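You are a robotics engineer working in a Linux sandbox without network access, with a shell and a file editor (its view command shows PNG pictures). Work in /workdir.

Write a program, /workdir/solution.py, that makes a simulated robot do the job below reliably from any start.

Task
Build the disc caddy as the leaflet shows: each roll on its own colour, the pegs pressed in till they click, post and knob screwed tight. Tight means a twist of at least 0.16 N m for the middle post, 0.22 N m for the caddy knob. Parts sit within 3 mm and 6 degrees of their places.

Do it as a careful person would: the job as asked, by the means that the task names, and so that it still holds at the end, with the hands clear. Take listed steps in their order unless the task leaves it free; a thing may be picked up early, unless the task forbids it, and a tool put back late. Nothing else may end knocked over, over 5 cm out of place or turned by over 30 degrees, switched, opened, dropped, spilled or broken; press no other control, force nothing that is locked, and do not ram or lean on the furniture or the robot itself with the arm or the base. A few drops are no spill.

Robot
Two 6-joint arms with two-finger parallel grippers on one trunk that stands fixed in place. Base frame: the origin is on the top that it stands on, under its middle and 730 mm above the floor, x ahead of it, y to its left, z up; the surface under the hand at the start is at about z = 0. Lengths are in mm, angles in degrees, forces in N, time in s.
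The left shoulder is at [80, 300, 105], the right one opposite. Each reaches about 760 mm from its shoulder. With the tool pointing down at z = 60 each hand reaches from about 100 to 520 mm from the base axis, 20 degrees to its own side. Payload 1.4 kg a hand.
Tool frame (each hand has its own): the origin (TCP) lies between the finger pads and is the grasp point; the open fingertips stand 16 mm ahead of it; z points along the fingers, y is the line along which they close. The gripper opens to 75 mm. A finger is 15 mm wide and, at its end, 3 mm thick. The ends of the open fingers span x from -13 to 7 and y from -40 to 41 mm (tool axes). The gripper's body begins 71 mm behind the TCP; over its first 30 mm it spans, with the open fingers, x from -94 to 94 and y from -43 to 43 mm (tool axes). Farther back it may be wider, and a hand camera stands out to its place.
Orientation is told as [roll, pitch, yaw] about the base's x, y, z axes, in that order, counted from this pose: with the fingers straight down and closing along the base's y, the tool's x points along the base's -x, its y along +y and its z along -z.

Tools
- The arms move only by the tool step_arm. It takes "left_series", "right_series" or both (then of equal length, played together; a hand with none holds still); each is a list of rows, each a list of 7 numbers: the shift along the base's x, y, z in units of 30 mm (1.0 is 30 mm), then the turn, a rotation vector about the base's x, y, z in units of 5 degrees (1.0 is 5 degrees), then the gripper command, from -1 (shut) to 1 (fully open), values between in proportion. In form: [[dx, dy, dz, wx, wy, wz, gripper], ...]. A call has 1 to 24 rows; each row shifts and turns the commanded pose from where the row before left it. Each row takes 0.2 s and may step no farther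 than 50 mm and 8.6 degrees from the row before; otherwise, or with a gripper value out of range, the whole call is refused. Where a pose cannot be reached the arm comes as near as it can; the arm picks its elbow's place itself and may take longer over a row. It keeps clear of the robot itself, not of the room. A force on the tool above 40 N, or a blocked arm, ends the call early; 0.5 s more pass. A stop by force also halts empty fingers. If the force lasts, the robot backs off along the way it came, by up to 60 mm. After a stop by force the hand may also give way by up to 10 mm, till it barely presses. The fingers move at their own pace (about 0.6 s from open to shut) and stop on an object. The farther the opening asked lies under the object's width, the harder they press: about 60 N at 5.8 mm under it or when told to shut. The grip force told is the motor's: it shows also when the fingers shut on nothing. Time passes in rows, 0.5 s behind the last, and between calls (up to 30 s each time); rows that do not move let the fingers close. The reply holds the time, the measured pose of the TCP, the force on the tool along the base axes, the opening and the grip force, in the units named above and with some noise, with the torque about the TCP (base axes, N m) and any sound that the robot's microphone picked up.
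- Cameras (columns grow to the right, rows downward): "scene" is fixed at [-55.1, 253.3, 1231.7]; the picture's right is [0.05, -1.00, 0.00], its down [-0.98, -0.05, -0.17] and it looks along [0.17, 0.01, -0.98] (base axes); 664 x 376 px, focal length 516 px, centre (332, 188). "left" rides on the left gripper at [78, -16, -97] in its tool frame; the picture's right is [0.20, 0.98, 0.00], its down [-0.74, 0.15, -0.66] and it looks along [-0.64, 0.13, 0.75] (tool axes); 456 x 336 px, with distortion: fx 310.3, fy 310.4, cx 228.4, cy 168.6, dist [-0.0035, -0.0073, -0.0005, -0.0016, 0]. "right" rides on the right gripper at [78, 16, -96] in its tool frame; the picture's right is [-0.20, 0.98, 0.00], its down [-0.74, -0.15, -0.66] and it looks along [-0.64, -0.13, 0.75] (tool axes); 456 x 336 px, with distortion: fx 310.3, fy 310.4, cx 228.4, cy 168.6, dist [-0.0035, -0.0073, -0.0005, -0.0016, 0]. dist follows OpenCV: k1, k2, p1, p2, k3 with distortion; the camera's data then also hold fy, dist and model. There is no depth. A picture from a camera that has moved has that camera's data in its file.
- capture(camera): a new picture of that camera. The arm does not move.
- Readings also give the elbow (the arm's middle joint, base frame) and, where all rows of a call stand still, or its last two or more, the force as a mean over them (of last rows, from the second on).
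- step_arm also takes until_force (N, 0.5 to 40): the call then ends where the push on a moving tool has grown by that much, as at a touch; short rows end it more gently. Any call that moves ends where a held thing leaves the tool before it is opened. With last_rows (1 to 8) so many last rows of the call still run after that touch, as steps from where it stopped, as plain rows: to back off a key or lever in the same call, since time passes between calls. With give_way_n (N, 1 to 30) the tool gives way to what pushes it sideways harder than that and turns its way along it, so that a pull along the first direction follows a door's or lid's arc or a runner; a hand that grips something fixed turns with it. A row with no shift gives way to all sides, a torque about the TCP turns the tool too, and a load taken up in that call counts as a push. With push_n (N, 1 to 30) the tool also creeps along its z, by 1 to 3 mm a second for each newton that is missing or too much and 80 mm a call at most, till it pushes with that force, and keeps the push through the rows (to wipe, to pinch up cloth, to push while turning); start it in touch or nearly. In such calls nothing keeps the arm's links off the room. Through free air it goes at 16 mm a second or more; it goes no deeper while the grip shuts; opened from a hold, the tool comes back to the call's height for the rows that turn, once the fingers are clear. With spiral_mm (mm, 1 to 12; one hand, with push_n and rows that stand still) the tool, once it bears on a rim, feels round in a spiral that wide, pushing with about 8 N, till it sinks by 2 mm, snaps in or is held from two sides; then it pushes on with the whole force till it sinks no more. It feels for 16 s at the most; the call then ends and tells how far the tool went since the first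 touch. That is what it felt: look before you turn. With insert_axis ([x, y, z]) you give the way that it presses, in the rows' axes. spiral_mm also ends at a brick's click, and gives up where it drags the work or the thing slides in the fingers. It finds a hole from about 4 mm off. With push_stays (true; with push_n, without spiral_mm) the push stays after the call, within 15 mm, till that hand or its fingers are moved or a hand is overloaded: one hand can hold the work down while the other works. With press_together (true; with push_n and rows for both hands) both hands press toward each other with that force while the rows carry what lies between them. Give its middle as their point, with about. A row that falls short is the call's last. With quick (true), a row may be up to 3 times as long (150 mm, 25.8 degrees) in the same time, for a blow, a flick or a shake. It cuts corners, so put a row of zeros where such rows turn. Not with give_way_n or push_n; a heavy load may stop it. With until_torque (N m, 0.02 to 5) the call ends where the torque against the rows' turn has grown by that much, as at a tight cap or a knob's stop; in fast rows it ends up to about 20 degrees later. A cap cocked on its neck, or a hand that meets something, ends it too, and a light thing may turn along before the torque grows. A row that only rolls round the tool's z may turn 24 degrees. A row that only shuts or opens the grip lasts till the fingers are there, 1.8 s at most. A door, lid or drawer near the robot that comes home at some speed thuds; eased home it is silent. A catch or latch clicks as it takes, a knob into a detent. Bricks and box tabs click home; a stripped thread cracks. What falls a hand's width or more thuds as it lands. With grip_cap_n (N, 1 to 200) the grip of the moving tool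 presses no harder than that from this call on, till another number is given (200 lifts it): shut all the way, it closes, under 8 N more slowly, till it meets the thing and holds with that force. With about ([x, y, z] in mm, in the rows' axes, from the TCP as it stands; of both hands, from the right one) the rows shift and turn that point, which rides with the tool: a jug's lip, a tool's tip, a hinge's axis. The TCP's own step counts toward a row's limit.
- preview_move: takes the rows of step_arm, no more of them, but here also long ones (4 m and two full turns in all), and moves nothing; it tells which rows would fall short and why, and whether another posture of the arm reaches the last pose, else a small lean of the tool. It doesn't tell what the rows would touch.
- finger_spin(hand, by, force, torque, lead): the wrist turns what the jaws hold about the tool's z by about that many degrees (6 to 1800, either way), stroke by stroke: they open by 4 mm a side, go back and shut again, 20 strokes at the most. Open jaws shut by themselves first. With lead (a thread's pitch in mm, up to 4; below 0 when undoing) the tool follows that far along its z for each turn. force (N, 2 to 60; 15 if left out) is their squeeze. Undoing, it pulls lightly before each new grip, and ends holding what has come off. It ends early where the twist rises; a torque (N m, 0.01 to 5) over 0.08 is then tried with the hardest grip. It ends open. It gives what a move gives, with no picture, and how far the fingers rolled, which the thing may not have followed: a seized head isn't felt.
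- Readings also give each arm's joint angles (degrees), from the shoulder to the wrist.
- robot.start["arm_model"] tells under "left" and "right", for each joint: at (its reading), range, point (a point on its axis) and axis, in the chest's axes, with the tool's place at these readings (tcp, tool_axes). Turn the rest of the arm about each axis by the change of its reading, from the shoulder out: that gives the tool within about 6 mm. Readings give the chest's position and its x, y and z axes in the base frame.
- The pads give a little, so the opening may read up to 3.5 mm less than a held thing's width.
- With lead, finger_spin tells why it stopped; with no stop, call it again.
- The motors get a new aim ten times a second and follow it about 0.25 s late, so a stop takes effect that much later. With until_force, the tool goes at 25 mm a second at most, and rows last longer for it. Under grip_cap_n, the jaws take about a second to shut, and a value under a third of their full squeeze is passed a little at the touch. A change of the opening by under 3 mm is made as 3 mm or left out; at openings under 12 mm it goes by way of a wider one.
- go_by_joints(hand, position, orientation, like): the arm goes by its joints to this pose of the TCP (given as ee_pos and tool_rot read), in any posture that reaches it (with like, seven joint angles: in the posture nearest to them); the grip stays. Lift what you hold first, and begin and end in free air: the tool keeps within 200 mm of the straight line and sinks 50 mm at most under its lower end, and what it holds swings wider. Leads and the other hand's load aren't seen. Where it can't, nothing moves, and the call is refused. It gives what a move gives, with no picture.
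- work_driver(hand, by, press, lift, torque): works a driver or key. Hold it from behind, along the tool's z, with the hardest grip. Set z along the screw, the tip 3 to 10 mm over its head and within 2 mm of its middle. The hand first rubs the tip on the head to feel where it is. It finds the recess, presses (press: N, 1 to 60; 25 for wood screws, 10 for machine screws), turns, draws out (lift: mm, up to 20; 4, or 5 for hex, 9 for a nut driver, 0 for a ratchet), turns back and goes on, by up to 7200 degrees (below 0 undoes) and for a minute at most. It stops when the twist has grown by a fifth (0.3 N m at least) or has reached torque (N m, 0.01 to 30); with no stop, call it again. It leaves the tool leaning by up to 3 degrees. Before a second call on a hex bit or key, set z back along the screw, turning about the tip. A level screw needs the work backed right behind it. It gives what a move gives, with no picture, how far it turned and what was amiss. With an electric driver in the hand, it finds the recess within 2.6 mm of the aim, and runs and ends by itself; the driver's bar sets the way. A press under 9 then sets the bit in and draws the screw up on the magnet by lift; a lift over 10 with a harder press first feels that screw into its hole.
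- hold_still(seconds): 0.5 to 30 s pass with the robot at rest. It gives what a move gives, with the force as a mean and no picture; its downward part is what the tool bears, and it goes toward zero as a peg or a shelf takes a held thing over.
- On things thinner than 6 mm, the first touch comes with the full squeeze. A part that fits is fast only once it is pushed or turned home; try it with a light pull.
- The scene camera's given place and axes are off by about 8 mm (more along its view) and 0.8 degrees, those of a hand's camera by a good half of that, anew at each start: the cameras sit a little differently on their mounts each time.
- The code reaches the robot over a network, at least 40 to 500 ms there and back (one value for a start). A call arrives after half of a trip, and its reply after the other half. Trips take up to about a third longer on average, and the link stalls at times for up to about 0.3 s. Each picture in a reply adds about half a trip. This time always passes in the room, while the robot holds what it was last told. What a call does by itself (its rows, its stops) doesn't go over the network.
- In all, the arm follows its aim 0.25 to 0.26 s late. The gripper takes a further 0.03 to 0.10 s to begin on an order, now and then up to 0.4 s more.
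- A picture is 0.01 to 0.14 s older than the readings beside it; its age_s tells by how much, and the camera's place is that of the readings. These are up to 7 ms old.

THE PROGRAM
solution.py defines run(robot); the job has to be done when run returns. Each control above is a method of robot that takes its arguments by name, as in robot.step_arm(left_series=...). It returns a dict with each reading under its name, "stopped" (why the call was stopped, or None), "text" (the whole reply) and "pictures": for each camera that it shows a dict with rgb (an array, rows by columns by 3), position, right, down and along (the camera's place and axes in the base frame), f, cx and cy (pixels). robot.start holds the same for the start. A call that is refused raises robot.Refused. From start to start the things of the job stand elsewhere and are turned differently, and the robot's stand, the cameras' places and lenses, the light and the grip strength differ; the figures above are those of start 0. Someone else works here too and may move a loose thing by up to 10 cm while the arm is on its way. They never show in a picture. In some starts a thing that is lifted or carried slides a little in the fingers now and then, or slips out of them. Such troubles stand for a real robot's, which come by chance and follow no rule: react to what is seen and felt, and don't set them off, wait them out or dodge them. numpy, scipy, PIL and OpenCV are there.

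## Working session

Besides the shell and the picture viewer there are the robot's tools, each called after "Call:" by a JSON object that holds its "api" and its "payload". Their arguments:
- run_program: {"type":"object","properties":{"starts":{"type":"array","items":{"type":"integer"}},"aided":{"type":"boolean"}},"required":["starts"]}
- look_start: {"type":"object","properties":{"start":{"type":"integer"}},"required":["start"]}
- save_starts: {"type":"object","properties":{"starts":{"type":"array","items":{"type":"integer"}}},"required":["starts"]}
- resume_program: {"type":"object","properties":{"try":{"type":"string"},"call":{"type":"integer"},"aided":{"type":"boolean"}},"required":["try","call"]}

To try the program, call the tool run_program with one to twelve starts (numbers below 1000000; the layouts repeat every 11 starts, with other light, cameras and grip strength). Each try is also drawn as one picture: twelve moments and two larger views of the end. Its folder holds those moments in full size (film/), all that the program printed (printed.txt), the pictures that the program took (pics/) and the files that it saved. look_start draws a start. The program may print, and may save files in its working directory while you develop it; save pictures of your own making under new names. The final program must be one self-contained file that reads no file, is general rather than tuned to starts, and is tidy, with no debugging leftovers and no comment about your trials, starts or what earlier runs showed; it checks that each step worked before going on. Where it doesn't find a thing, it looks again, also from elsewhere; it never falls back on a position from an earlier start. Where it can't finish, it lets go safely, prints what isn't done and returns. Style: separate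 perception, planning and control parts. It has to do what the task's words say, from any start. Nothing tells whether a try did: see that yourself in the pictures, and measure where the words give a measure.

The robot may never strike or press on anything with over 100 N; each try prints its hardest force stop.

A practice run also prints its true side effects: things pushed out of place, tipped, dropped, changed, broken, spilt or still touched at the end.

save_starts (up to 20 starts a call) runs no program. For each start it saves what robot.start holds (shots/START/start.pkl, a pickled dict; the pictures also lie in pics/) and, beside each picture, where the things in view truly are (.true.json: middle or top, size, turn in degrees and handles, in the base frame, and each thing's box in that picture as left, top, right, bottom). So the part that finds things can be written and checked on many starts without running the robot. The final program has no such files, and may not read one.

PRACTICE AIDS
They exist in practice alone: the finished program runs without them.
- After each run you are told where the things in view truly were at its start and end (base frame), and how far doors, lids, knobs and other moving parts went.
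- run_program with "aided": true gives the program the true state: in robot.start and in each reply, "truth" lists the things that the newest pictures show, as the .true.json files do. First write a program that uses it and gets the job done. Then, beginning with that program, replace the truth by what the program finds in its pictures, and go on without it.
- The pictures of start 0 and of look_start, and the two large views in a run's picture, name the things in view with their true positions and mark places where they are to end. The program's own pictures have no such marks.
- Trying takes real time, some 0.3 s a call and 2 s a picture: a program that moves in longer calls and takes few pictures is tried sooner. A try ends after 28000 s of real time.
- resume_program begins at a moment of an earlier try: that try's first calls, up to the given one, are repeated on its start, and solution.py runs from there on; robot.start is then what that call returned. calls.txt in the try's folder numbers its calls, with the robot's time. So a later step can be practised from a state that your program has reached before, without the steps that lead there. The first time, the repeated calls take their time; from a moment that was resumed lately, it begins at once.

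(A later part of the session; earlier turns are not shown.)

```bash
cd /workdir; cat src/50_planning.py src/60_control.py
```

```text
# ======================================================================================
# Planning
# ======================================================================================

NO_LOAD = np.zeros((0, 3))
ROOM_TO_TAKE, ROOM_TO_LET_GO = 16.0, 8.0


def at_height(pose, height):
    return raised(pose, height - pose[2, 3])


def load_points(shape, held):
    """Points round a held shape, in the tool's axes."""
    return carry(held, [(x, y, z) + polar(radius, angle) for x, y, radius, *heights in shape.bulk
                        for z in heights for angle in np.arange(0, 360, min(45, 600 / radius))])


def grip_of(kind, pitch):
    """The pose in the tool's axes of an upright part that has the pads on its axis."""
    pose = tool_pose(kind.grip_height * UP, 0, pitch)
    return inverse(shifted(pose, -pose[:3, :3] @ PAD))


def holding(held, foot, yaw):
    """The tool, facing along yaw, that has a part with the pose held in its axes standing at the pose foot."""
    tool = foot @ inverse(held)
    return swung(tool, foot[:3, 3], turn(foot[:3, 2] * (yaw - yaw_of(tool))))


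def squared(held):
    """A part's pose in the tool's axes once the pads have centred it."""
    axis = unit(held[:3, 2] * [1, 0, 1])
    return pose_of(held[:3, 3] * [1, 0, 1], np.c_[np.cross([0, 1, 0], axis), [0, 1, 0], axis])


def joint_path(*stations):
    path = []
    for start, goal in zip(stations, stations[1:]):
        path += list(np.linspace(start, goal, int(abs(goal - start).max() / 3) + 2)[1:])
    return path


def straight_path(model, start, goal):
    """Joint readings along the straight line between two tool poses."""
    step = difference(goal, start)
    count = int(max(length(step[:3]) / 15, length(step[3:]) / 5)) + 1
    return [model.angles(nudged(start, step * (k + 1) / count)) for k in range(count)]


def turning_path(model, start, centre, angle):
    """Joint readings for a turn about the vertical through centre."""
    angles = np.linspace(0, angle, int(abs(angle) / 4) + 2)[1:]
    return [model.angles(swung(start, centre, rot_z(part))) for part in angles]


class Planner:
    """Plans for one arm among what is known, leaving out the things in but."""

    def __init__(self, model, world, other_model, other_angles, but=()):
        self.model, self.world, self.but = model, world, but
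        things = world.cylinders(*but)
        self.floor = max(POST.height, *things[:, 3], 0) + 15
        other_arm = np.linspace(other_model.foot, carry(other_model.tool(other_angles), (-110, 0, -160)), 5)
        self.cylinders = np.vstack([things, ROBOT_CYLINDERS, [(x, y, 60, 900) for x, y, _ in other_arm]])

    def clearance(self, pose, points):
        """How far points in the tool's axes stay from the things, the room and the robot itself."""
        points, q = carry(pose, points), self.model.angles(pose)
        if q is None:
            return -99.0
        shoulder, elbow = self.model.joints(q)[1:3]
        along = np.clip((points - shoulder) @ (elbow - shoulder) / UPPER_ARM ** 2, 0, 1)[:, None]
        own = np.linalg.norm(points - shoulder - along * (elbow - shoulder), axis=1).min() - UPPER_ARM_RADIUS
        near = np.linalg.norm(self.cylinders[:, :2] - pose[:2, 3], axis=1) < self.cylinders[:, 2] + 230
        x, y, radius, top = self.cylinders[near & (self.cylinders[:, 3] > points[:, 2].min() - 40)].T[..., None]
        low = points[points[:, 2] < top.max(initial=0) + 25]
        side, over = np.hypot(low[:, 0] - x, low[:, 1] - y) - radius, low[:, 2] - top
        gaps = np.where((side > 0) & (over > 0), np.hypot(side, over), np.maximum(side, over))
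        return float(min(own, gaps.min(initial=25), self.world.room.clearance(points)))

    def reachable(self, pose, margin=4.0):
        """The pose, tipped outward and untwisted about the tool's point as the wrist needs; None if out of reach."""
        axis = polar(1, self.model.bearing(pose[:3, 3]) - 90)
        for tilt in np.arange(0, 56, 1.5):
            tipped = pose_of(pose[:3, 3], turn(axis * tilt) @ pose[:3, :3])
            q = self.model.angles(tipped)
            excess = 0 if q is None else abs(q[5]) - JOINT_RANGE[5, 1] + margin
            if excess > 0:
                tipped = tipped @ pose_of(rotation=rot_z(math.copysign(1.3 * excess + 0.5, q[5] * self.model.chain.sign)))
                q = self.model.angles(tipped)
            if joint_margin(q) >= margin:
                return tipped
        return None

    def above(self, pose, points):
        """The lowest reachable pose over this one at which the points are above all things."""
        for _ in range(12):
            tipped = self.reachable(pose)
            lack = 0 if tipped is None else self.floor - carry(tipped, points)[:, 2].min()
            if lack < 1:
                break
            pose = raised(pose, lack + 1)
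        return tipped

    def gate(self, pose, points):
        """The pose over this one that is above all things, or else the highest that needs little tipping."""
        options = itertools.chain([self.above(pose, points)],
                                  (self.reachable(raised(pose, height)) for height in range(150, 0, -15)))
        return next((option for option in options
                     if option is not None and length(difference(option, pose)[3:]) < 33), pose)

    def upright_path(self, pose, start, goal):
        """Joint readings on the vertical through a pose from one height of the tool to another."""
        heights = np.linspace(start, goal, int(abs(goal - start) / 12) + 2)[1:]
        poses = [self.reachable(at_height(pose, height), 2.0) for height in heights]
        return [None if pose is None else self.model.angles(pose) for pose in poses]

    def crossing(self, first, last, points):
        """A short path of joint readings between two high poses that keeps well clear, else the clearest, or None."""
        ground, model = self.model.foot * [1, 1, 0], self.model
        stations = [model.angles(first), model.angles(last)]

        @functools.cache
        def room(one, other):
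            path = joint_path(stations[one], stations[other])[::2]
            return min(self.clearance(model.tool(q), points) for q in path)

        if room(0, 1) > 12:
            return joint_path(*stations)
        vias = [self.above(tool_pose(ground + polar(reach, bearing) + self.floor * UP, bearing), points)
                for bearing in range(-90, 91, 20) for reach in (210, 290)]
        stations += [model.angles(via) for via in vias if via is not None]
        chains = [(0, *stops, 1) for count in range(3) for stops in itertools.permutations(range(2, len(stations)), count)]
        chains.sort(key=lambda chain: sum(length((stations[i] - stations[k]) * [2, 1, 1, 0.5, 0.5, 0.3]) + 10
                                          for i, k in zip(chain, chain[1:])))
        for wanted in (12, 6, 1):
            for chain in chains:
                if all(room(*edge) > wanted for edge in zip(chain, chain[1:])):
                    return joint_path(*(stations[k] for k in chain))
        return None

    def route(self, start, goal, load=NO_LOAD):
        """Three legs of joint readings: up from start, across above the things, and down to goal. Or None."""
        points = np.vstack([hand_points(FULL_OPENING, 12), load])
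        first, last = self.gate(start, points), self.gate(goal, points)
        across = self.crossing(first, last, points)
        if across is None:
            return None
        return (self.upright_path(start, start[2, 3], first[2, 3]) if first[2, 3] > start[2, 3] + 1 else [], across,
                self.upright_path(goal, last[2, 3], goal[2, 3]) if last[2, 3] > goal[2, 3] + 1 else [])

    def overhead(self, spot, yaw, pitch, margin=25.0):
        """A pose with the fingers above all things at a spot, or None if it is too close to anything."""
        pose = self.reachable(tool_pose((spot[0], spot[1], self.floor + margin), yaw, pitch))
        clear = pose is not None and self.clearance(pose, hand_points(FULL_OPENING)) > margin - 10
        return pose if clear else None

    def viewing_pose(self, lens, foot, height, yaw):
        """A pose above all things, facing along yaw if it can, from which the camera sees a whole part."""
        view, hand = copy.copy(lens), hand_points(FULL_OPENING)
        for swing, distance in itertools.product((0, -35, 35, -70, 70, -110, 110, 180), range(0, 200, 15)):
            pose = self.above(tool_pose(foot - polar(distance, yaw + swing), yaw + swing), hand)
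            if pose is not None:
                view.pose = pose @ self.model.mount
                pixels = view.project(foot + np.outer([0, height], UP))
                if pixels[:, 1].min() > 50 and abs(pixels - view.centre).max() < 150 and self.clearance(pose, hand) > 8:
                    return pose
        return None

    def parking_pose(self):
        """High up, and swung outward as far as the room allows."""
        foot, sign = self.model.foot, self.model.chain.sign
        poses = [self.reachable(tool_pose(foot + polar(190, sign * bearing) + 160 * UP, sign * bearing, 20))
                 for bearing in range(45, -30, -5)]
        return next((pose for pose in poses if self.clearance(pose, hand_points(FULL_OPENING)) > 25), poses[-1])

    def survey_poses(self, lens, count, spots=None):
        """Poses from which the hand's camera sees the spots, or the table round this arm, from two sides."""
        foot, room = self.model.foot, self.world.room
        if spots is None:
            spots = table_spots((50, room.right), (520, room.left - 40), 30)
            spots = spots[(np.linalg.norm(spots - foot[:2], axis=1) < 600) & self.world.free(spots, *self.world.things())]
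        options, view = [], copy.copy(lens)
        for bearing, reach, yaw, pitch in itertools.product(range(-90, 91, 15), (190, 260), range(-100, 101, 50), (0, 14)):
            pose = self.overhead(foot + polar(reach, bearing), bearing + yaw, pitch) if reach < 200 or pitch else None
            if pose is not None:
                view.pose = pose @ self.model.mount
                ends = [np.c_[spots, np.full(len(spots), z)] for z in (0, 70)]
                seen = np.all([view.shows(view.project(points), 20) for points in ends], axis=0)
                distance = np.linalg.norm(ends[0] - view.eye, axis=1)
                options.append((pose, seen * np.clip(1.6 - distance / 560, 0, 1)))
        chosen, need = [], np.ones(len(spots))
        while options and len(chosen) < count:
            pose, gain = options.pop(int(np.argmax([gain @ need for _, gain in options])))
            chosen.append(pose)
            need *= 1 - 0.8 * gain
        return sorted(chosen, key=lambda pose: self.model.bearing(pose[:3, 3]))

    def calibration_poses(self, centre, count):
        """Poses as unlike as can be, from which the camera sees the whole base between the open fingers."""
        model, bearing, options = self.model, self.model.bearing(centre), []
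        for yaw, distance, pitch in itertools.product(range(-90, 91, 15), range(50, 351, 25), (0, 15, 30)):
            spot = centre - polar(distance, bearing + yaw)
            pose = self.overhead(spot, bearing + yaw, pitch) if spot[0] < centre[0] + 20 else None
            if pose is not None:
                x, y, depth = carry(inverse(pose @ model.mount), centre + BASE_TOP * UP)
                if abs(x / depth) < 0.25 and -0.3 < y / depth < -0.05:
                    options.append((model.angles(pose), pose, depth))
        options = [option for option in options if option[2] < min(depth for *_, depth in options) + 110]
        chosen = [min(options, key=lambda option: abs(option[0][5]) + option[2])] if options else []
        while 0 < len(chosen) < count:
            chosen.append(max(options, key=lambda option: min(
                length((option[0] - other[0]) * [1, 1, 1, 1, 1, 0.4]) for other in chosen)))
        return [pose for _, pose, _ in sorted(chosen, key=lambda option: option[0][5])]

    def grasp_merit(self, kind, held, foot, yaw, rise, room):
        """How good it is to hold a part so at a place and to move it straight up by rise; below 0 if it cannot be."""
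        pose = holding(held, pose_of(foot), yaw)
        margin = min(self.model.margin(raised(pose, height)) for height in (0, rise)) - 2.5
        if margin < 0:
            return -1.0
        clearance = self.clearance(pose, hand_points(kind.grip_width + room, 5)) - 2
        if clearance < 0:
            return -1.0
        eye, middle = carry(pose, self.model.mount[:3, 3]), foot + np.outer([0.05, 0.3, 0.6], kind.height * UP)
        hidden = np.any([thing.shape.blocks(thing.pose, middle, eye, 3) for thing in self.world.things(*self.but)], axis=0)
        twist = abs(yaw - self.model.bearing(foot))
        return 20 + min(clearance, 12) + min(margin, 6) - 4 * np.mean(hidden) - twist / 30

    def best_yaw(self, kind, held, foot, rise, room):
        """The merit and the yaw of the best way to hold a part at a place."""
        yaws = self.model.bearing(foot) + np.arange(-130, 131, 5.0)
        return max((self.grasp_merit(kind, held, foot, yaw, rise, room), yaw) for yaw in yaws)

    def taking(self, kind, held, foot):
        return self.best_yaw(kind, held, foot, 15, ROOM_TO_TAKE)

    def giving(self, kind, held, foot):
        return self.best_yaw(kind, held, foot, kind.entry + 5 if foot[2] > 1 else 15, ROOM_TO_LET_GO)

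    def widest_stroke(self, kind, held, foot):
        """The first and the last yaw of the widest clockwise turn that the hand can give a part."""
        yaws = self.model.bearing(foot) + np.arange(105, -106, -7.5)
        runs = [list(run) for free, run in itertools.groupby(
            yaws, lambda yaw: self.grasp_merit(kind, held, foot, yaw, 2, ROOM_TO_TAKE) > 0) if free]
        return max(((run[0], run[-1]) for run in runs), key=lambda ends: ends[0] - ends[1], default=(0, 0))

    def best_strokes(self, kind, foot):
        """The grip with which a part is best screwed down, and the first and the last yaw of its strokes."""
        options = [(pitch, *self.widest_stroke(kind, grip_of(kind, pitch), foot)) for pitch in kind.pitches]
        pitch, first, last = max(options, key=lambda option: (option[1] - option[2]) * (1 - option[0] / 60))
        return grip_of(kind, pitch), first, last

    def best_grip(self, kind, start, goal):
        """The grip with which a part is best taken from start to goal, or None."""
        grips = [grip_of(kind, pitch) for pitch in kind.pitches]
        merits = [min(self.taking(kind, grip, start)[0], self.giving(kind, grip, goal)[0]) for grip in grips]
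        note("grip merits", kind.name, np.array(merits))  # DEV
        ranks = [merit - 1.5 * k if merit > 0 else -99 for k, merit in enumerate(merits)]
        return grips[int(np.argmax(ranks))] if max(merits) > 0 else None

    def free_spots(self, part):
        """Places among the kit's own things with room to set a part down, those nearest to this arm's best reach first."""
        spots = self.world.kit_area(20.0)
        things = np.vstack([self.world.cylinders(part), ROBOT_CYLINDERS])
        room = (np.linalg.norm(spots[:, None] - things[:, :2], axis=2) - things[:, 2]).min(1) - part.shape.bulk[:, 2].max()
        cost = abs(np.linalg.norm(spots - self.model.foot[:2], axis=1) - 330) - 4 * np.minimum(room, 40)
        return [np.r_[spots[k], 0] for k in np.argsort(cost) if room[k] > 15]


# ======================================================================================
# Control
# ======================================================================================

class Trouble(Exception):
    """A step did not go as planned."""


class Arm:
    """One arm, moved in terms of where its tool truly is."""

    FRICTION_BAND = np.array([0.22, 0.33, 0.28, 0.28, 0.24, 0.3])

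    def __init__(self, robot, side):
        self.robot, self.side, self.reading = robot, side, robot.start
        self.chain = Chain(side)
        first = View(robot.start["pictures"][side])
        self.model = ArmModel(self.chain, find_mount(first, inverse(self.read_pose) @ first.pose, self.opening))
        self.lens = self.masked(first, 0.0)
        self.calibrated = False
        self.cast = np.zeros(3)
        self.jaw = 1.0
        self.lead = np.zeros(6)
        self.command = self.read_pose

    def read(self, name):
        return np.array(self.reading[f"{self.side}_{name}"], float)

    @property
    def read_pose(self):
        rotation = Rotation.from_euler("xyz", self.read("tool_rot"), degrees=True).as_matrix()
        return pose_of(self.read("ee_pos"), rotation @ TOOL_DOWN)

    @property
    def angles(self):
        return self.chain.inverse(self.read_pose)

    @property
    def tool(self):
        return self.model.tool(self.angles)

    @property
    def opening(self):
        return float(self.read("opening"))

    @property
    def clicked(self):
        return any(sound in str(self.reading.get("heard")) for sound in ("snap", "click"))

    @property
    def strain(self):
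        """How far the commanded pose lies beyond the measured one."""
        return difference(self.command, self.read_pose)

    def masked(self, view, opening):
        view = view.seen_from(self.model.mount)
        view.hide(corners.reshape(8, 3) for corners in hand_sections(opening, HAND_BOXES[:1]))
        return view

    def look(self):
        view = self.masked(View(self.robot.capture(camera=self.side)["pictures"][self.side]), self.opening)
        view.angles, view.cast = self.angles, self.cast
        view.pose = self.model.camera(view.angles)
        return view

    def revise(self, views):
        """Bring earlier views up to date with the model."""
        for view in views:
            view.pose, view.cast = self.model.camera(view.angles), self.cast
        return views

    def send(self, steps, **options):
        """Play steps (shift in mm, turn in degrees). Gives the reason for an early end, or None."""
        for first in range(0, len(steps), 24):
            batch = np.array(steps[first:first + 24], float)
            rows = [[*row, self.jaw] for row in (batch / [30, 30, 30, 5, 5, 5]).tolist()]
            self.reading = self.robot.step_arm(**{f"{self.side}_series": rows}, **options)
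            self.command = self.read_pose if self.reading["stopped"] else functools.reduce(nudged, batch, self.command)
            if self.reading["stopped"]:
                break
        return self.reading["stopped"]

    def follow(self, path, pace=40.0, rest=0, **options):
        """Go through joint readings at up to pace mm a row, each joint's aim leading by its friction band."""
        if any(q is None for q in path):
            raise Trouble("a pose is out of reach")
        path = np.array([self.angles, *path])
        aims, lead = [path[0] + self.lead], self.lead
        for before, after in zip(path, path[1:]):
            lead = np.clip(lead + 0.7 * (after - before), -self.FRICTION_BAND, self.FRICTION_BAND)
            aims.append(after + lead)
        poses = [self.chain.forward(q) for q in aims]
        steps = [difference(after, before) for before, after in zip(poses, poses[1:])]
        run = np.cumsum([0] + [max(length(step[:3]) / pace, length(step[3:]) / min(pace / 2, 8)) + 1e-6
                               for step in steps])
        for count in itertools.count(1):
            speeds = np.minimum(1, np.minimum(np.arange(1, count + 1) / 2, np.arange(count, 0, -1) / 2.5))
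            if speeds.sum() >= run[-1]:
                break
        stops = np.r_[0, np.cumsum(speeds)] * run[-1] / speeds.sum()
        poses = [self.chain.forward(q) for q in np.array([np.interp(stops, run, q) for q in np.array(aims).T]).T]
        steps = [difference(after, before) for before, after in zip(poses, poses[1:])]
        stopped = self.send(steps + [np.zeros(6)] * rest, **options)
        self.lead = np.clip(aims[-1] - self.angles, -self.FRICTION_BAND, self.FRICTION_BAND)
        return stopped

    def glide(self, goal, pace=25.0, **options):
        """Go straight to a pose."""
        return self.follow(straight_path(self.model, self.tool, goal), pace, **options)

    def settle(self, goal, point=(0, 0, 0), tolerance=0.6, tries=8):
        """Correct the pose until a point of the tool is within tolerance across. Gives what is left."""
        for attempt in range(tries + 1):
            miss = carry(goal, point) - carry(self.tool, point)
            turned = length(difference(goal, self.tool)[3:])
            note('  settle', miss, round(turned, 2))  # DEV
            if attempt == tries or length(miss[:2]) < tolerance and abs(miss[2]) < tolerance + 0.7 and turned < 0.8:
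                return length(miss[:2])
            if self.glide(goal) or attempt > 0 and self.read("ft_force")[2] > 16 and miss[2] < -3:
                raise Trouble("the hand is held back")

    def ease(self, slack):
        """Take back a push: go back to the strain that the arm had in free air."""
        step = slack - self.strain
        count = int(max(length(step[:3]) / 10, length(step[3:]) / 4)) + 1
        self.send([step / count] * count)

    def travel(self, legs):
        if legs is None:
            raise Trouble("no clear way to a pose")
        for leg in filter(None, legs):
            if leg[-1] is not None and abs(leg[-1] - self.angles).max() < 0.7:
                continue
            stopped = self.follow(leg, rest=1)
            if stopped:
                raise Trouble(f"stopped on the way: {stopped}")

    def set_jaws(self, opening, **options):
        self.jaw = float(np.clip(2 * opening / FULL_OPENING - 1, -1, 1))
        self.send([np.zeros(6)], **options)
```

```bash
cd /workdir; cat src/70_skills.py src/80_job.py
```

```text
# ======================================================================================
# Control: what one arm can do
# ======================================================================================

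GUARD = 22.0
NEIGHBOURHOOD = 135.0
TURNING_SQUEEZE, SNUG, WRIST_FRICTION = 15.0, 0.15, 0.12


class Worker:
    """An arm with its camera and what it holds: the part, and that part's pose in the tool's axes."""

    def __init__(self, arm, other, world):
        self.arm, self.other, self.world = arm, other, world
        self.part = self.held = self.slack = None
        self.seat, self.yaw = np.eye(4), 0.0

    def planner(self, *but):
        return Planner(self.arm.model, self.world, self.other.model, self.other.angles, but)

    # ---- Moving and looking about

    @property
    def load(self):
        return NO_LOAD if self.part is None else load_points(self.part.shape, self.held)

    def go(self, goal):
        if goal is None:
            raise Trouble("a pose is out of reach")
        self.arm.travel(self.planner().route(self.arm.tool, goal, self.load))

    def sink_to(self, goal, **options):
        """Go down the vertical through a pose."""
        stopped = self.arm.follow(self.planner().upright_path(goal, self.arm.tool[2, 3], goal[2, 3]), 20, 1, **options)
        if stopped:
            raise Trouble(f"stopped on the way down: {stopped}")

    def rise(self):
        self.go(self.planner().gate(self.arm.tool, np.vstack([hand_points(FULL_OPENING), self.load])))

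    def park(self):
        self.go(self.planner().parking_pose())

    def views_from(self, poses):
        views = []
        for pose in poses:
            self.go(pose)
            views.append(self.arm.look())
        return views

    def scan(self, count, spots=None):
        """Pictures of some spots, or of all the table round this arm."""
        self.rise()
        if self.part is None:
            self.arm.set_jaws(0)
        return self.views_from(self.planner().survey_poses(self.arm.lens, count, spots))

    def calibrate(self, centre):
        """Learn the arm's errors and its camera's cast by looking at the base from all round. Gives the views."""
        arm, world = self.arm, self.world
        self.rise()
        arm.set_jaws(FULL_OPENING)
        views = self.views_from(self.planner().calibration_poses(centre, 8))
        sightings = [(view.angles, world.sight_base(view)) for view in views]
        sightings = [sighting for sighting in sightings if sighting[1] is not None]
        if len(sightings) < 4:
            raise Trouble("the base cannot be seen well enough")
        arm.model, base, misfits = arm.model.calibrated(sightings)
        note("calibrated", arm.side, len(sightings), arm.model.errors, base[:3, 3], misfits)  # DEV
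        if world.base.pose is None:
            world.set_base(base)
        else:
            arm.model = arm.model.shifted_to(base, world.base.pose)
        arm.revise(views)
        arm.cast, arm.calibrated = world.find_cast(views), True
        return arm.revise(views)

    # ---- Taking and letting go

    def sight(self, part, reach):
        """A loose part's pose as the camera has it now."""
        view = self.arm.look()
        seen = self.world.locate(view, part, reach)
        if seen is None:
            self.world.lose(part)
            raise Trouble(f"the {part.kind.name} is not where it was")
        return seen

    def pick(self, part, grip):
        """Grip a part where it stands, and lift it a little."""
        arm, kind, planner = self.arm, part.kind, self.planner(part)
        _, yaw = planner.taking(kind, grip, part.position)
        self.go(planner.viewing_pose(arm.lens, part.position, kind.height, yaw))
        arm.set_jaws(kind.grip_width + ROOM_TO_TAKE, grip_cap_n=kind.squeeze)
        if part.hole is None:
            foot = self.sight(part, 16)[:3, 3]
        elif self.world.locate_rack(arm.look()):
            foot = part.position
        else:
            self.world.lose(part)
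            raise Trouble("the rack is not where it was")
        self.go(planner.reachable(raised(holding(grip, pose_of(foot), yaw), kind.height - kind.grip_height + 18)))
        self.sink_to(holding(grip, pose_of(self.sight(part, 8)[:3, 3]), yaw), until_force=GUARD)
        for _ in range(3):
            seen = self.sight(part, 5)
            grasp = holding(grip, pose_of(seen[:3, 3]), yaw)
            miss = length(carry(grasp, PAD) - carry(arm.tool, PAD))
            note("grasp miss", miss, difference(grasp, arm.tool)[3:])  # DEV
            arm.settle(grasp, PAD, 0.9, 3)
            if miss < 3:
                break
        held = inverse(arm.tool) @ seen
        arm.set_jaws(0)
        note("opening", arm.opening, arm.read("finger_force"), "held", held[:3, 3])  # DEV
        if abs(arm.opening - kind.grip_width + 1) > 4:
            raise Trouble(f"the fingers did not get the {kind.name}")
        self.part, self.held = part, squared(held)
        self.world.take_up(part)
        if arm.glide(raised(arm.tool, 15), 12):
            raise Trouble(f"the {kind.name} did not come up")

    def release(self):
        """Open the fingers on a part that stands at its seat."""
        part, self.part = self.part, None
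        part.pose = self.seat @ pose_of(max(self.gap, 0) * UP)
        self.relax()
        self.arm.set_jaws(part.kind.grip_width + ROOM_TO_LET_GO)

    def relax(self):
        if self.slack is not None:
            self.arm.ease(self.slack)
        self.slack = None

    def back_off(self):
        """After trouble: stop pushing, give up a part that is no longer in the fingers, and rise."""
        arm = self.arm
        self.relax()
        if self.part is not None:
            arm.set_jaws(0)
            if arm.opening < 0.6 * self.part.kind.grip_width:
                self.part.last_seen, self.part = carry(arm.tool, self.held[:3, 3]), None
        elif arm.jaw == -1 and arm.opening > 5:
            arm.set_jaws(arm.opening + 12)
        self.rise()

    # ---- Bringing a part to its seat

    @property
    def gap(self):
        """How far the foot of the held part is above the seat."""
        return (inverse(self.seat) @ self.arm.tool @ self.held)[2, 3]

    def over_seat(self, gap):
        return holding(self.held, self.seat @ pose_of(gap * UP), self.yaw)

    def check_load(self, view):
        held = self.world.locate_held(view, self.arm.tool, self.part, self.held)
        if held is None:
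            raise Trouble(f"the {self.part.kind.name} is not seen in the fingers")
        self.held = held

    def align(self, needed=True):
        """Measure the held part and the base in one picture."""
        view = self.arm.look()
        self.check_load(view)
        base = self.world.locate_base(view, Thing(self.part.shape, self.arm.tool @ self.held))
        if base is not None:
            self.seat = base @ pose_of(self.part.seat)
        elif needed:
            self.world.base_in_doubt = True
            raise Trouble("the base is not where it was")

    def bring(self, yaw=None):
        """Carry the held part to just above where it meets the caddy."""
        kind, planner = self.part.kind, self.planner()
        self.seat = self.world.base.pose @ pose_of(self.part.seat)
        merit, self.yaw = planner.giving(kind, self.held, self.seat[:3, 3]) if yaw is None else (1, yaw)
        note("bring", kind.name, round(merit), "twist", round(self.yaw - self.arm.model.bearing(self.seat[:3, 3])))  # DEV
        if merit < 0:
            raise Trouble(f"the {kind.name} cannot be brought to its place in this grip")
        self.go(planner.reachable(self.over_seat(kind.entry + 45)))
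        self.align()
        self.sink_to(self.over_seat(kind.entry + 6))
        for _ in range(3):
            self.align()
            goal, foot = self.over_seat(kind.entry + 3), self.held[:3, 3]
            miss = length((carry(goal, foot) - carry(self.arm.tool, foot))[:2])
            self.arm.settle(goal, foot)
            note("aligned", round(miss, 1), (inverse(self.seat) @ self.arm.tool @ self.held)[:3, 3])  # DEV
            if miss < 4:
                break

    def lower(self, gaps):
        """Go down through heights above the seat. Gives whether nothing held the part up."""
        self.slack = self.arm.strain
        for gap in gaps:
            stopped = self.arm.glide(self.over_seat(gap), 8, rest=1)
            note("down", gap, (inverse(self.seat) @ self.arm.tool @ self.held)[:3, 3], self.arm.read("ft_force"))  # DEV
            if stopped:
                raise Trouble(f"stopped on the way down: {stopped}")
            if self.gap > max(gap, 0) + 5.5:
                return False
        return True

    def put_down(self, spot):
        """Stand the held part on the table."""
        part, planner = self.part, self.planner()
        self.seat = pose_of(spot)
        _, self.yaw = planner.giving(part.kind, self.held, spot)
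        self.go(planner.reachable(self.over_seat(50)))
        self.check_load(self.arm.look())
        self.sink_to(self.over_seat(12))
        self.arm.settle(self.over_seat(10), self.held[:3, 3], 1.5, 3)
        self.lower([3, -6])
        self.release()
        part.pose = standing(spot)
        self.sight(part, 8)

    def confirm(self, part, gap, below, above):
        """Look whether a part that has been let go stands where it should. Gives its pose and its gap."""
        found = self.world.locate_seated(self.arm.look(), part, gap)
        if found is None or length(found[1][:2]) > 2.5 or length(found[1][3:5]) > 4 or not below < found[1][2] < above:
            raise Trouble(f"the {part.kind.name} does not sit right")
        return found[0], found[1][2]

    def set_in(self):
        """Put the held part into its pocket or over the rod."""
        part, entry = self.part, self.part.kind.entry
        self.bring()
        if not self.lower([entry - 6, *np.arange(entry - 16, 5, -12), 2, -2.5]) or self.gap > 3:
            raise Trouble(f"the {part.kind.name} does not go down")
        self.release()
        self.confirm(part, 0, -5, 3.5)
        self.world.set_mounted(part)

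    def press_in(self):
        """Press the held peg into its socket till it clicks."""
        arm, part = self.arm, self.part
        self.bring()
        arm.send([np.zeros(6)] * 6, push_n=30, spiral_mm=3, insert_axis=[0, 0, -1])
        note("pressed", (inverse(self.seat) @ arm.tool @ self.held)[:3, 3], arm.reading.get("heard"))  # DEV
        if not arm.clicked and self.gap < 6:
            self.slack = arm.strain
            arm.send([np.r_[-2.5 * UP, 0, 0, 0]] * 24, until_force=36)
        if not arm.clicked:
            raise Trouble("the peg did not click")
        self.release()
        self.world.set_mounted(part)

    # ---- Screwing

    def turn_to(self, yaw, centre, pace=40.0, **options):
        """Turn the hand about the vertical through centre. Gives the reason for an early end, or None."""
        arm = self.arm
        twist = (yaw_of(arm.tool) - arm.model.bearing(centre) + 180) % 360 - 180
        return arm.follow(turning_path(arm.model, arm.tool, centre, yaw - arm.model.bearing(centre) - twist), pace, **options)

    def start_thread(self):
        """Set the held part on its thread and give it a first turn."""
        part, kind = self.part, self.part.kind
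        foot = carry(self.world.base.pose, part.seat + (kind.entry + 4) * UP)
        first, last = self.planner().widest_stroke(kind, self.held, foot)
        note("first stroke", first, last)  # DEV
        if first - last < 40:
            raise Trouble(f"the {kind.name} cannot be turned in this grip")
        self.bring(min(first - 5, (first + last) / 2 + 60))
        self.lower([kind.entry - 5, kind.catch - 5])
        if self.gap > kind.catch + 4:
            raise Trouble(f"the {kind.name} does not find its thread")
        self.turn_to(max(last, self.yaw - 120), self.seat[:3, 3], 15, until_torque=SNUG)
        note("started", (inverse(self.seat) @ self.arm.tool @ self.held)[:3, 3], self.arm.read("ft_force"))  # DEV
        self.release()
        self.confirm(part, kind.catch, -3, kind.catch + 5)
        part.threaded = True

    def tighten(self, kind, centre, first, last):
        """Turn on in small steps, reading the twist at rest. Gives whether it has passed the tight one for sure."""
        twists = []
        for yaw in np.arange(first - 5, max(last, first - 75), -5):
            self.turn_to(yaw, centre, 6, rest=2)
            twists.append(self.arm.read("wrist_torque")[2] - WRIST_FRICTION)
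            if twists[-1] > kind.tight + 0.08:
                break
        note("twists", np.array(twists) + WRIST_FRICTION)  # DEV
        return max(twists) > kind.tight + 0.03

    def screw_tight(self, part):
        """Turn a part that has caught its thread down to its seat, stroke by stroke, and tighten it."""
        arm, kind = self.arm, part.kind
        grip, first, last = self.planner(part).best_strokes(kind, part.position)
        opening, gap = kind.grip_width + ROOM_TO_TAKE, part.position[2] - part.seat[2]
        note("strokes", first, last, grip[:3, 2])  # DEV
        arm.set_jaws(opening)
        self.go(self.planner().reachable(raised(holding(grip, pose_of(part.position), first), 25)))
        foot, gap = self.confirm(part, gap, -3, kind.catch + 5)
        self.sink_to(holding(grip, pose_of(foot[:3, 3]), first), until_force=GUARD)
        snug = False
        for stroke in range(int((kind.catch + 4) / THREAD_LEAD * 360 / (first - last)) + 4):
            if snug or stroke % 3 == 0:
                foot, gap = self.confirm(part, gap, -4, kind.catch + 5)
            centre = foot[:3, 3]
            arm.settle(holding(grip, pose_of(centre), first), PAD, 1.0, 3)
            arm.set_jaws(0, grip_cap_n=200 if snug else TURNING_SQUEEZE)
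            tight = snug and self.tighten(kind, centre, first, last)
            stopped = not snug and self.turn_to(last, centre, until_torque=SNUG)
            note("stroke", stroke, snug, bool(stopped), round(yaw_of(arm.tool) - first), arm.read("wrist_torque"), arm.read("ft_force"), arm.opening)  # DEV
            arm.set_jaws(opening)
            if tight and gap < 4:
                return self.world.set_mounted(part)
            snug = bool(stopped)
            self.turn_to(first, centre)
        raise Trouble(f"the {kind.name} does not get tight")


# ======================================================================================
# The job
# ======================================================================================

ATTEMPTS = 6


class Job:
    """The leaflet's steps. The arm nearer to the base builds; the other hands it what it cannot reach."""

    def __init__(self, robot):
        self.robot = robot
        self.world = World(View(robot.start["pictures"]["scene"]))
        left, right = Arm(robot, "left"), Arm(robot, "right")
        self.builder, self.helper = Worker(left, right, self.world), Worker(right, left, self.world)

    def build(self):
        self.persist(self.survey)
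        for step in self.world.steps:
            while parts := [part for part in step if not part.mounted]:
                part = self.choose(parts)
                note("=====", part.kind.name)  # DEV
                self.persist(self.mount, part)
                checkpoint(self, str(sum(part.mounted for part in self.world.parts)))  # DEV

    def choose(self, parts):
        """Of the parts of one step, one that can be taken straight to its seat. Any peg may go into any socket."""
        for place, part in itertools.product(parts, parts):
            if part.kind is place.kind and part.pose is not None and len(parts) > 1:
                seat = carry(self.world.base.pose, place.seat)
                if self.builder.planner(part).best_grip(part.kind, part.position, seat) is not None:
                    part.seat, place.seat = place.seat, part.seat
                    return part
        return parts[0]

    def persist(self, step, *arguments):
        """Do a step; after trouble, back off and try again."""
        for attempt in range(ATTEMPTS):
            try:
                for worker in (self.helper, self.builder) if attempt else ():
                    worker.back_off()
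                return step(*arguments)
            except (Trouble, self.robot.Refused) as trouble:
                print(f"Trouble: {trouble}")
                note("TROUBLE", trouble)  # DEV
        raise Trouble("too much trouble with one step")

    def survey(self):
        """Find the base, calibrate the nearer arm on it, and find the parts."""
        for _ in range(2):
            self.helper.park()
            views = self.builder.scan(10)
            base, score = max((search_base([view]) for view in views), key=lambda found: found[1])
            note("base", base[:3, 3], score)  # DEV
            reach = [length(base[:3, 3] - worker.arm.model.foot) for worker in (self.builder, self.helper)]
            if score > FOUND and reach[0] < reach[1] + 30:
                close_views = self.builder.calibrate(base[:3, 3])
                return self.world.take_in(self.builder.arm.revise(views) + close_views[::3])
            self.builder, self.helper = self.helper, self.builder
        raise Trouble("the base is not found")

    def call_helper(self):
        self.builder.park()
        if not self.helper.arm.calibrated:
            self.helper.calibrate(self.world.base.position)

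    def find(self, part):
        """Look for a part round where it was last seen, then all over the table with each arm."""
        world = self.world
        if part.last_seen is not None:
            spots = spots_round(part.last_seen, NEIGHBOURHOOD, 30)
            if world.search_again(self.builder.scan(3, spots), part, part.last_seen):
                return
            if world.search_again(self.builder.scan(10), part):
                return
        self.call_helper()
        views = self.helper.scan(8)
        world.take_in(views)
        self.helper.park()
        if part.pose is None:
            part.last_seen = world.base.position
            raise Trouble(f"the {part.kind.name} is not found")

    def find_base(self):
        views = self.builder.scan(3, spots_round(self.world.base.position, NEIGHBOURHOOD, 30))
        if not self.world.search_base_again(views):
            raise Trouble("the base is not found")

    def relay(self, part, seat):
        """Stand a part where the builder can take it to its seat."""
        kind, builder = part.kind, self.builder.planner(part)
        spots = (spot for spot in builder.free_spots(part) if builder.best_grip(kind, spot, seat) is not None)
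        spots = list(itertools.islice(spots, 8))
        for worker in (self.builder, self.helper):
            if worker is self.helper:
                self.call_helper()
            for spot in spots:
                grip = worker.planner(part).best_grip(kind, part.position, spot)
                if grip is not None:
                    worker.pick(part, grip)
                    worker.put_down(spot)
                    return worker.park() if worker is self.helper else None
        raise Trouble(f"the {kind.name} is out of reach")

    def set_aside(self, worker):
        """Stand the part in a hand on the table."""
        planner, part = worker.planner(), worker.part
        spots = (spot for spot in self.builder.planner().free_spots(part)
                 if planner.giving(part.kind, worker.held, spot)[0] > 0)
        spot = next(spots, None)
        if spot is None:
            raise Trouble(f"there is no room to put the {part.kind.name} down")
        worker.put_down(spot)

    def fetch(self, part):
        """Get a part into the builder's hand."""
        seat = carry(self.world.base.pose, part.seat)
        if part.pose is None:
            self.find(part)
        grip = self.builder.planner(part).best_grip(part.kind, part.position, seat)
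        if grip is None:
            self.relay(part, seat)
            grip = self.builder.planner(part).best_grip(part.kind, part.position, seat)
        if grip is None:
            raise Trouble(f"the {part.kind.name} cannot be taken")
        self.builder.pick(part, grip)

    def mount(self, part):
        builder = self.builder
        if self.helper.part is not None:
            self.set_aside(self.helper)
            self.helper.park()
        if self.world.base_in_doubt:
            self.find_base()
        if builder.part is None and not part.threaded:
            self.fetch(part)
        if part.kind is PEG:
            builder.press_in()
        elif not part.kind.tight:
            builder.set_in()
        else:
            if not part.threaded:
                builder.start_thread()
            builder.screw_tight(part)

    def clear_hands(self):
        """Let go of what is held, and take the hands away."""
        for worker in (self.builder, self.helper):
            for step in (worker.back_off, lambda: worker.part and self.set_aside(worker), worker.park):
                try:
                    step()
                except (Trouble, self.robot.Refused) as trouble:
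                    print(f"Trouble: {trouble}")


def run(robot):
    job = Job(robot)
    job = resumed(robot, job)  # DEV
    try:
        job.build()
    except Trouble as trouble:
        print(f"Giving up: {trouble}")
    job.clear_hands()
    left = [part.kind.name for step in job.world.steps for part in step if not part.mounted]
    print("Not done: " + ", ".join(left) if left else "The caddy is built.")
```

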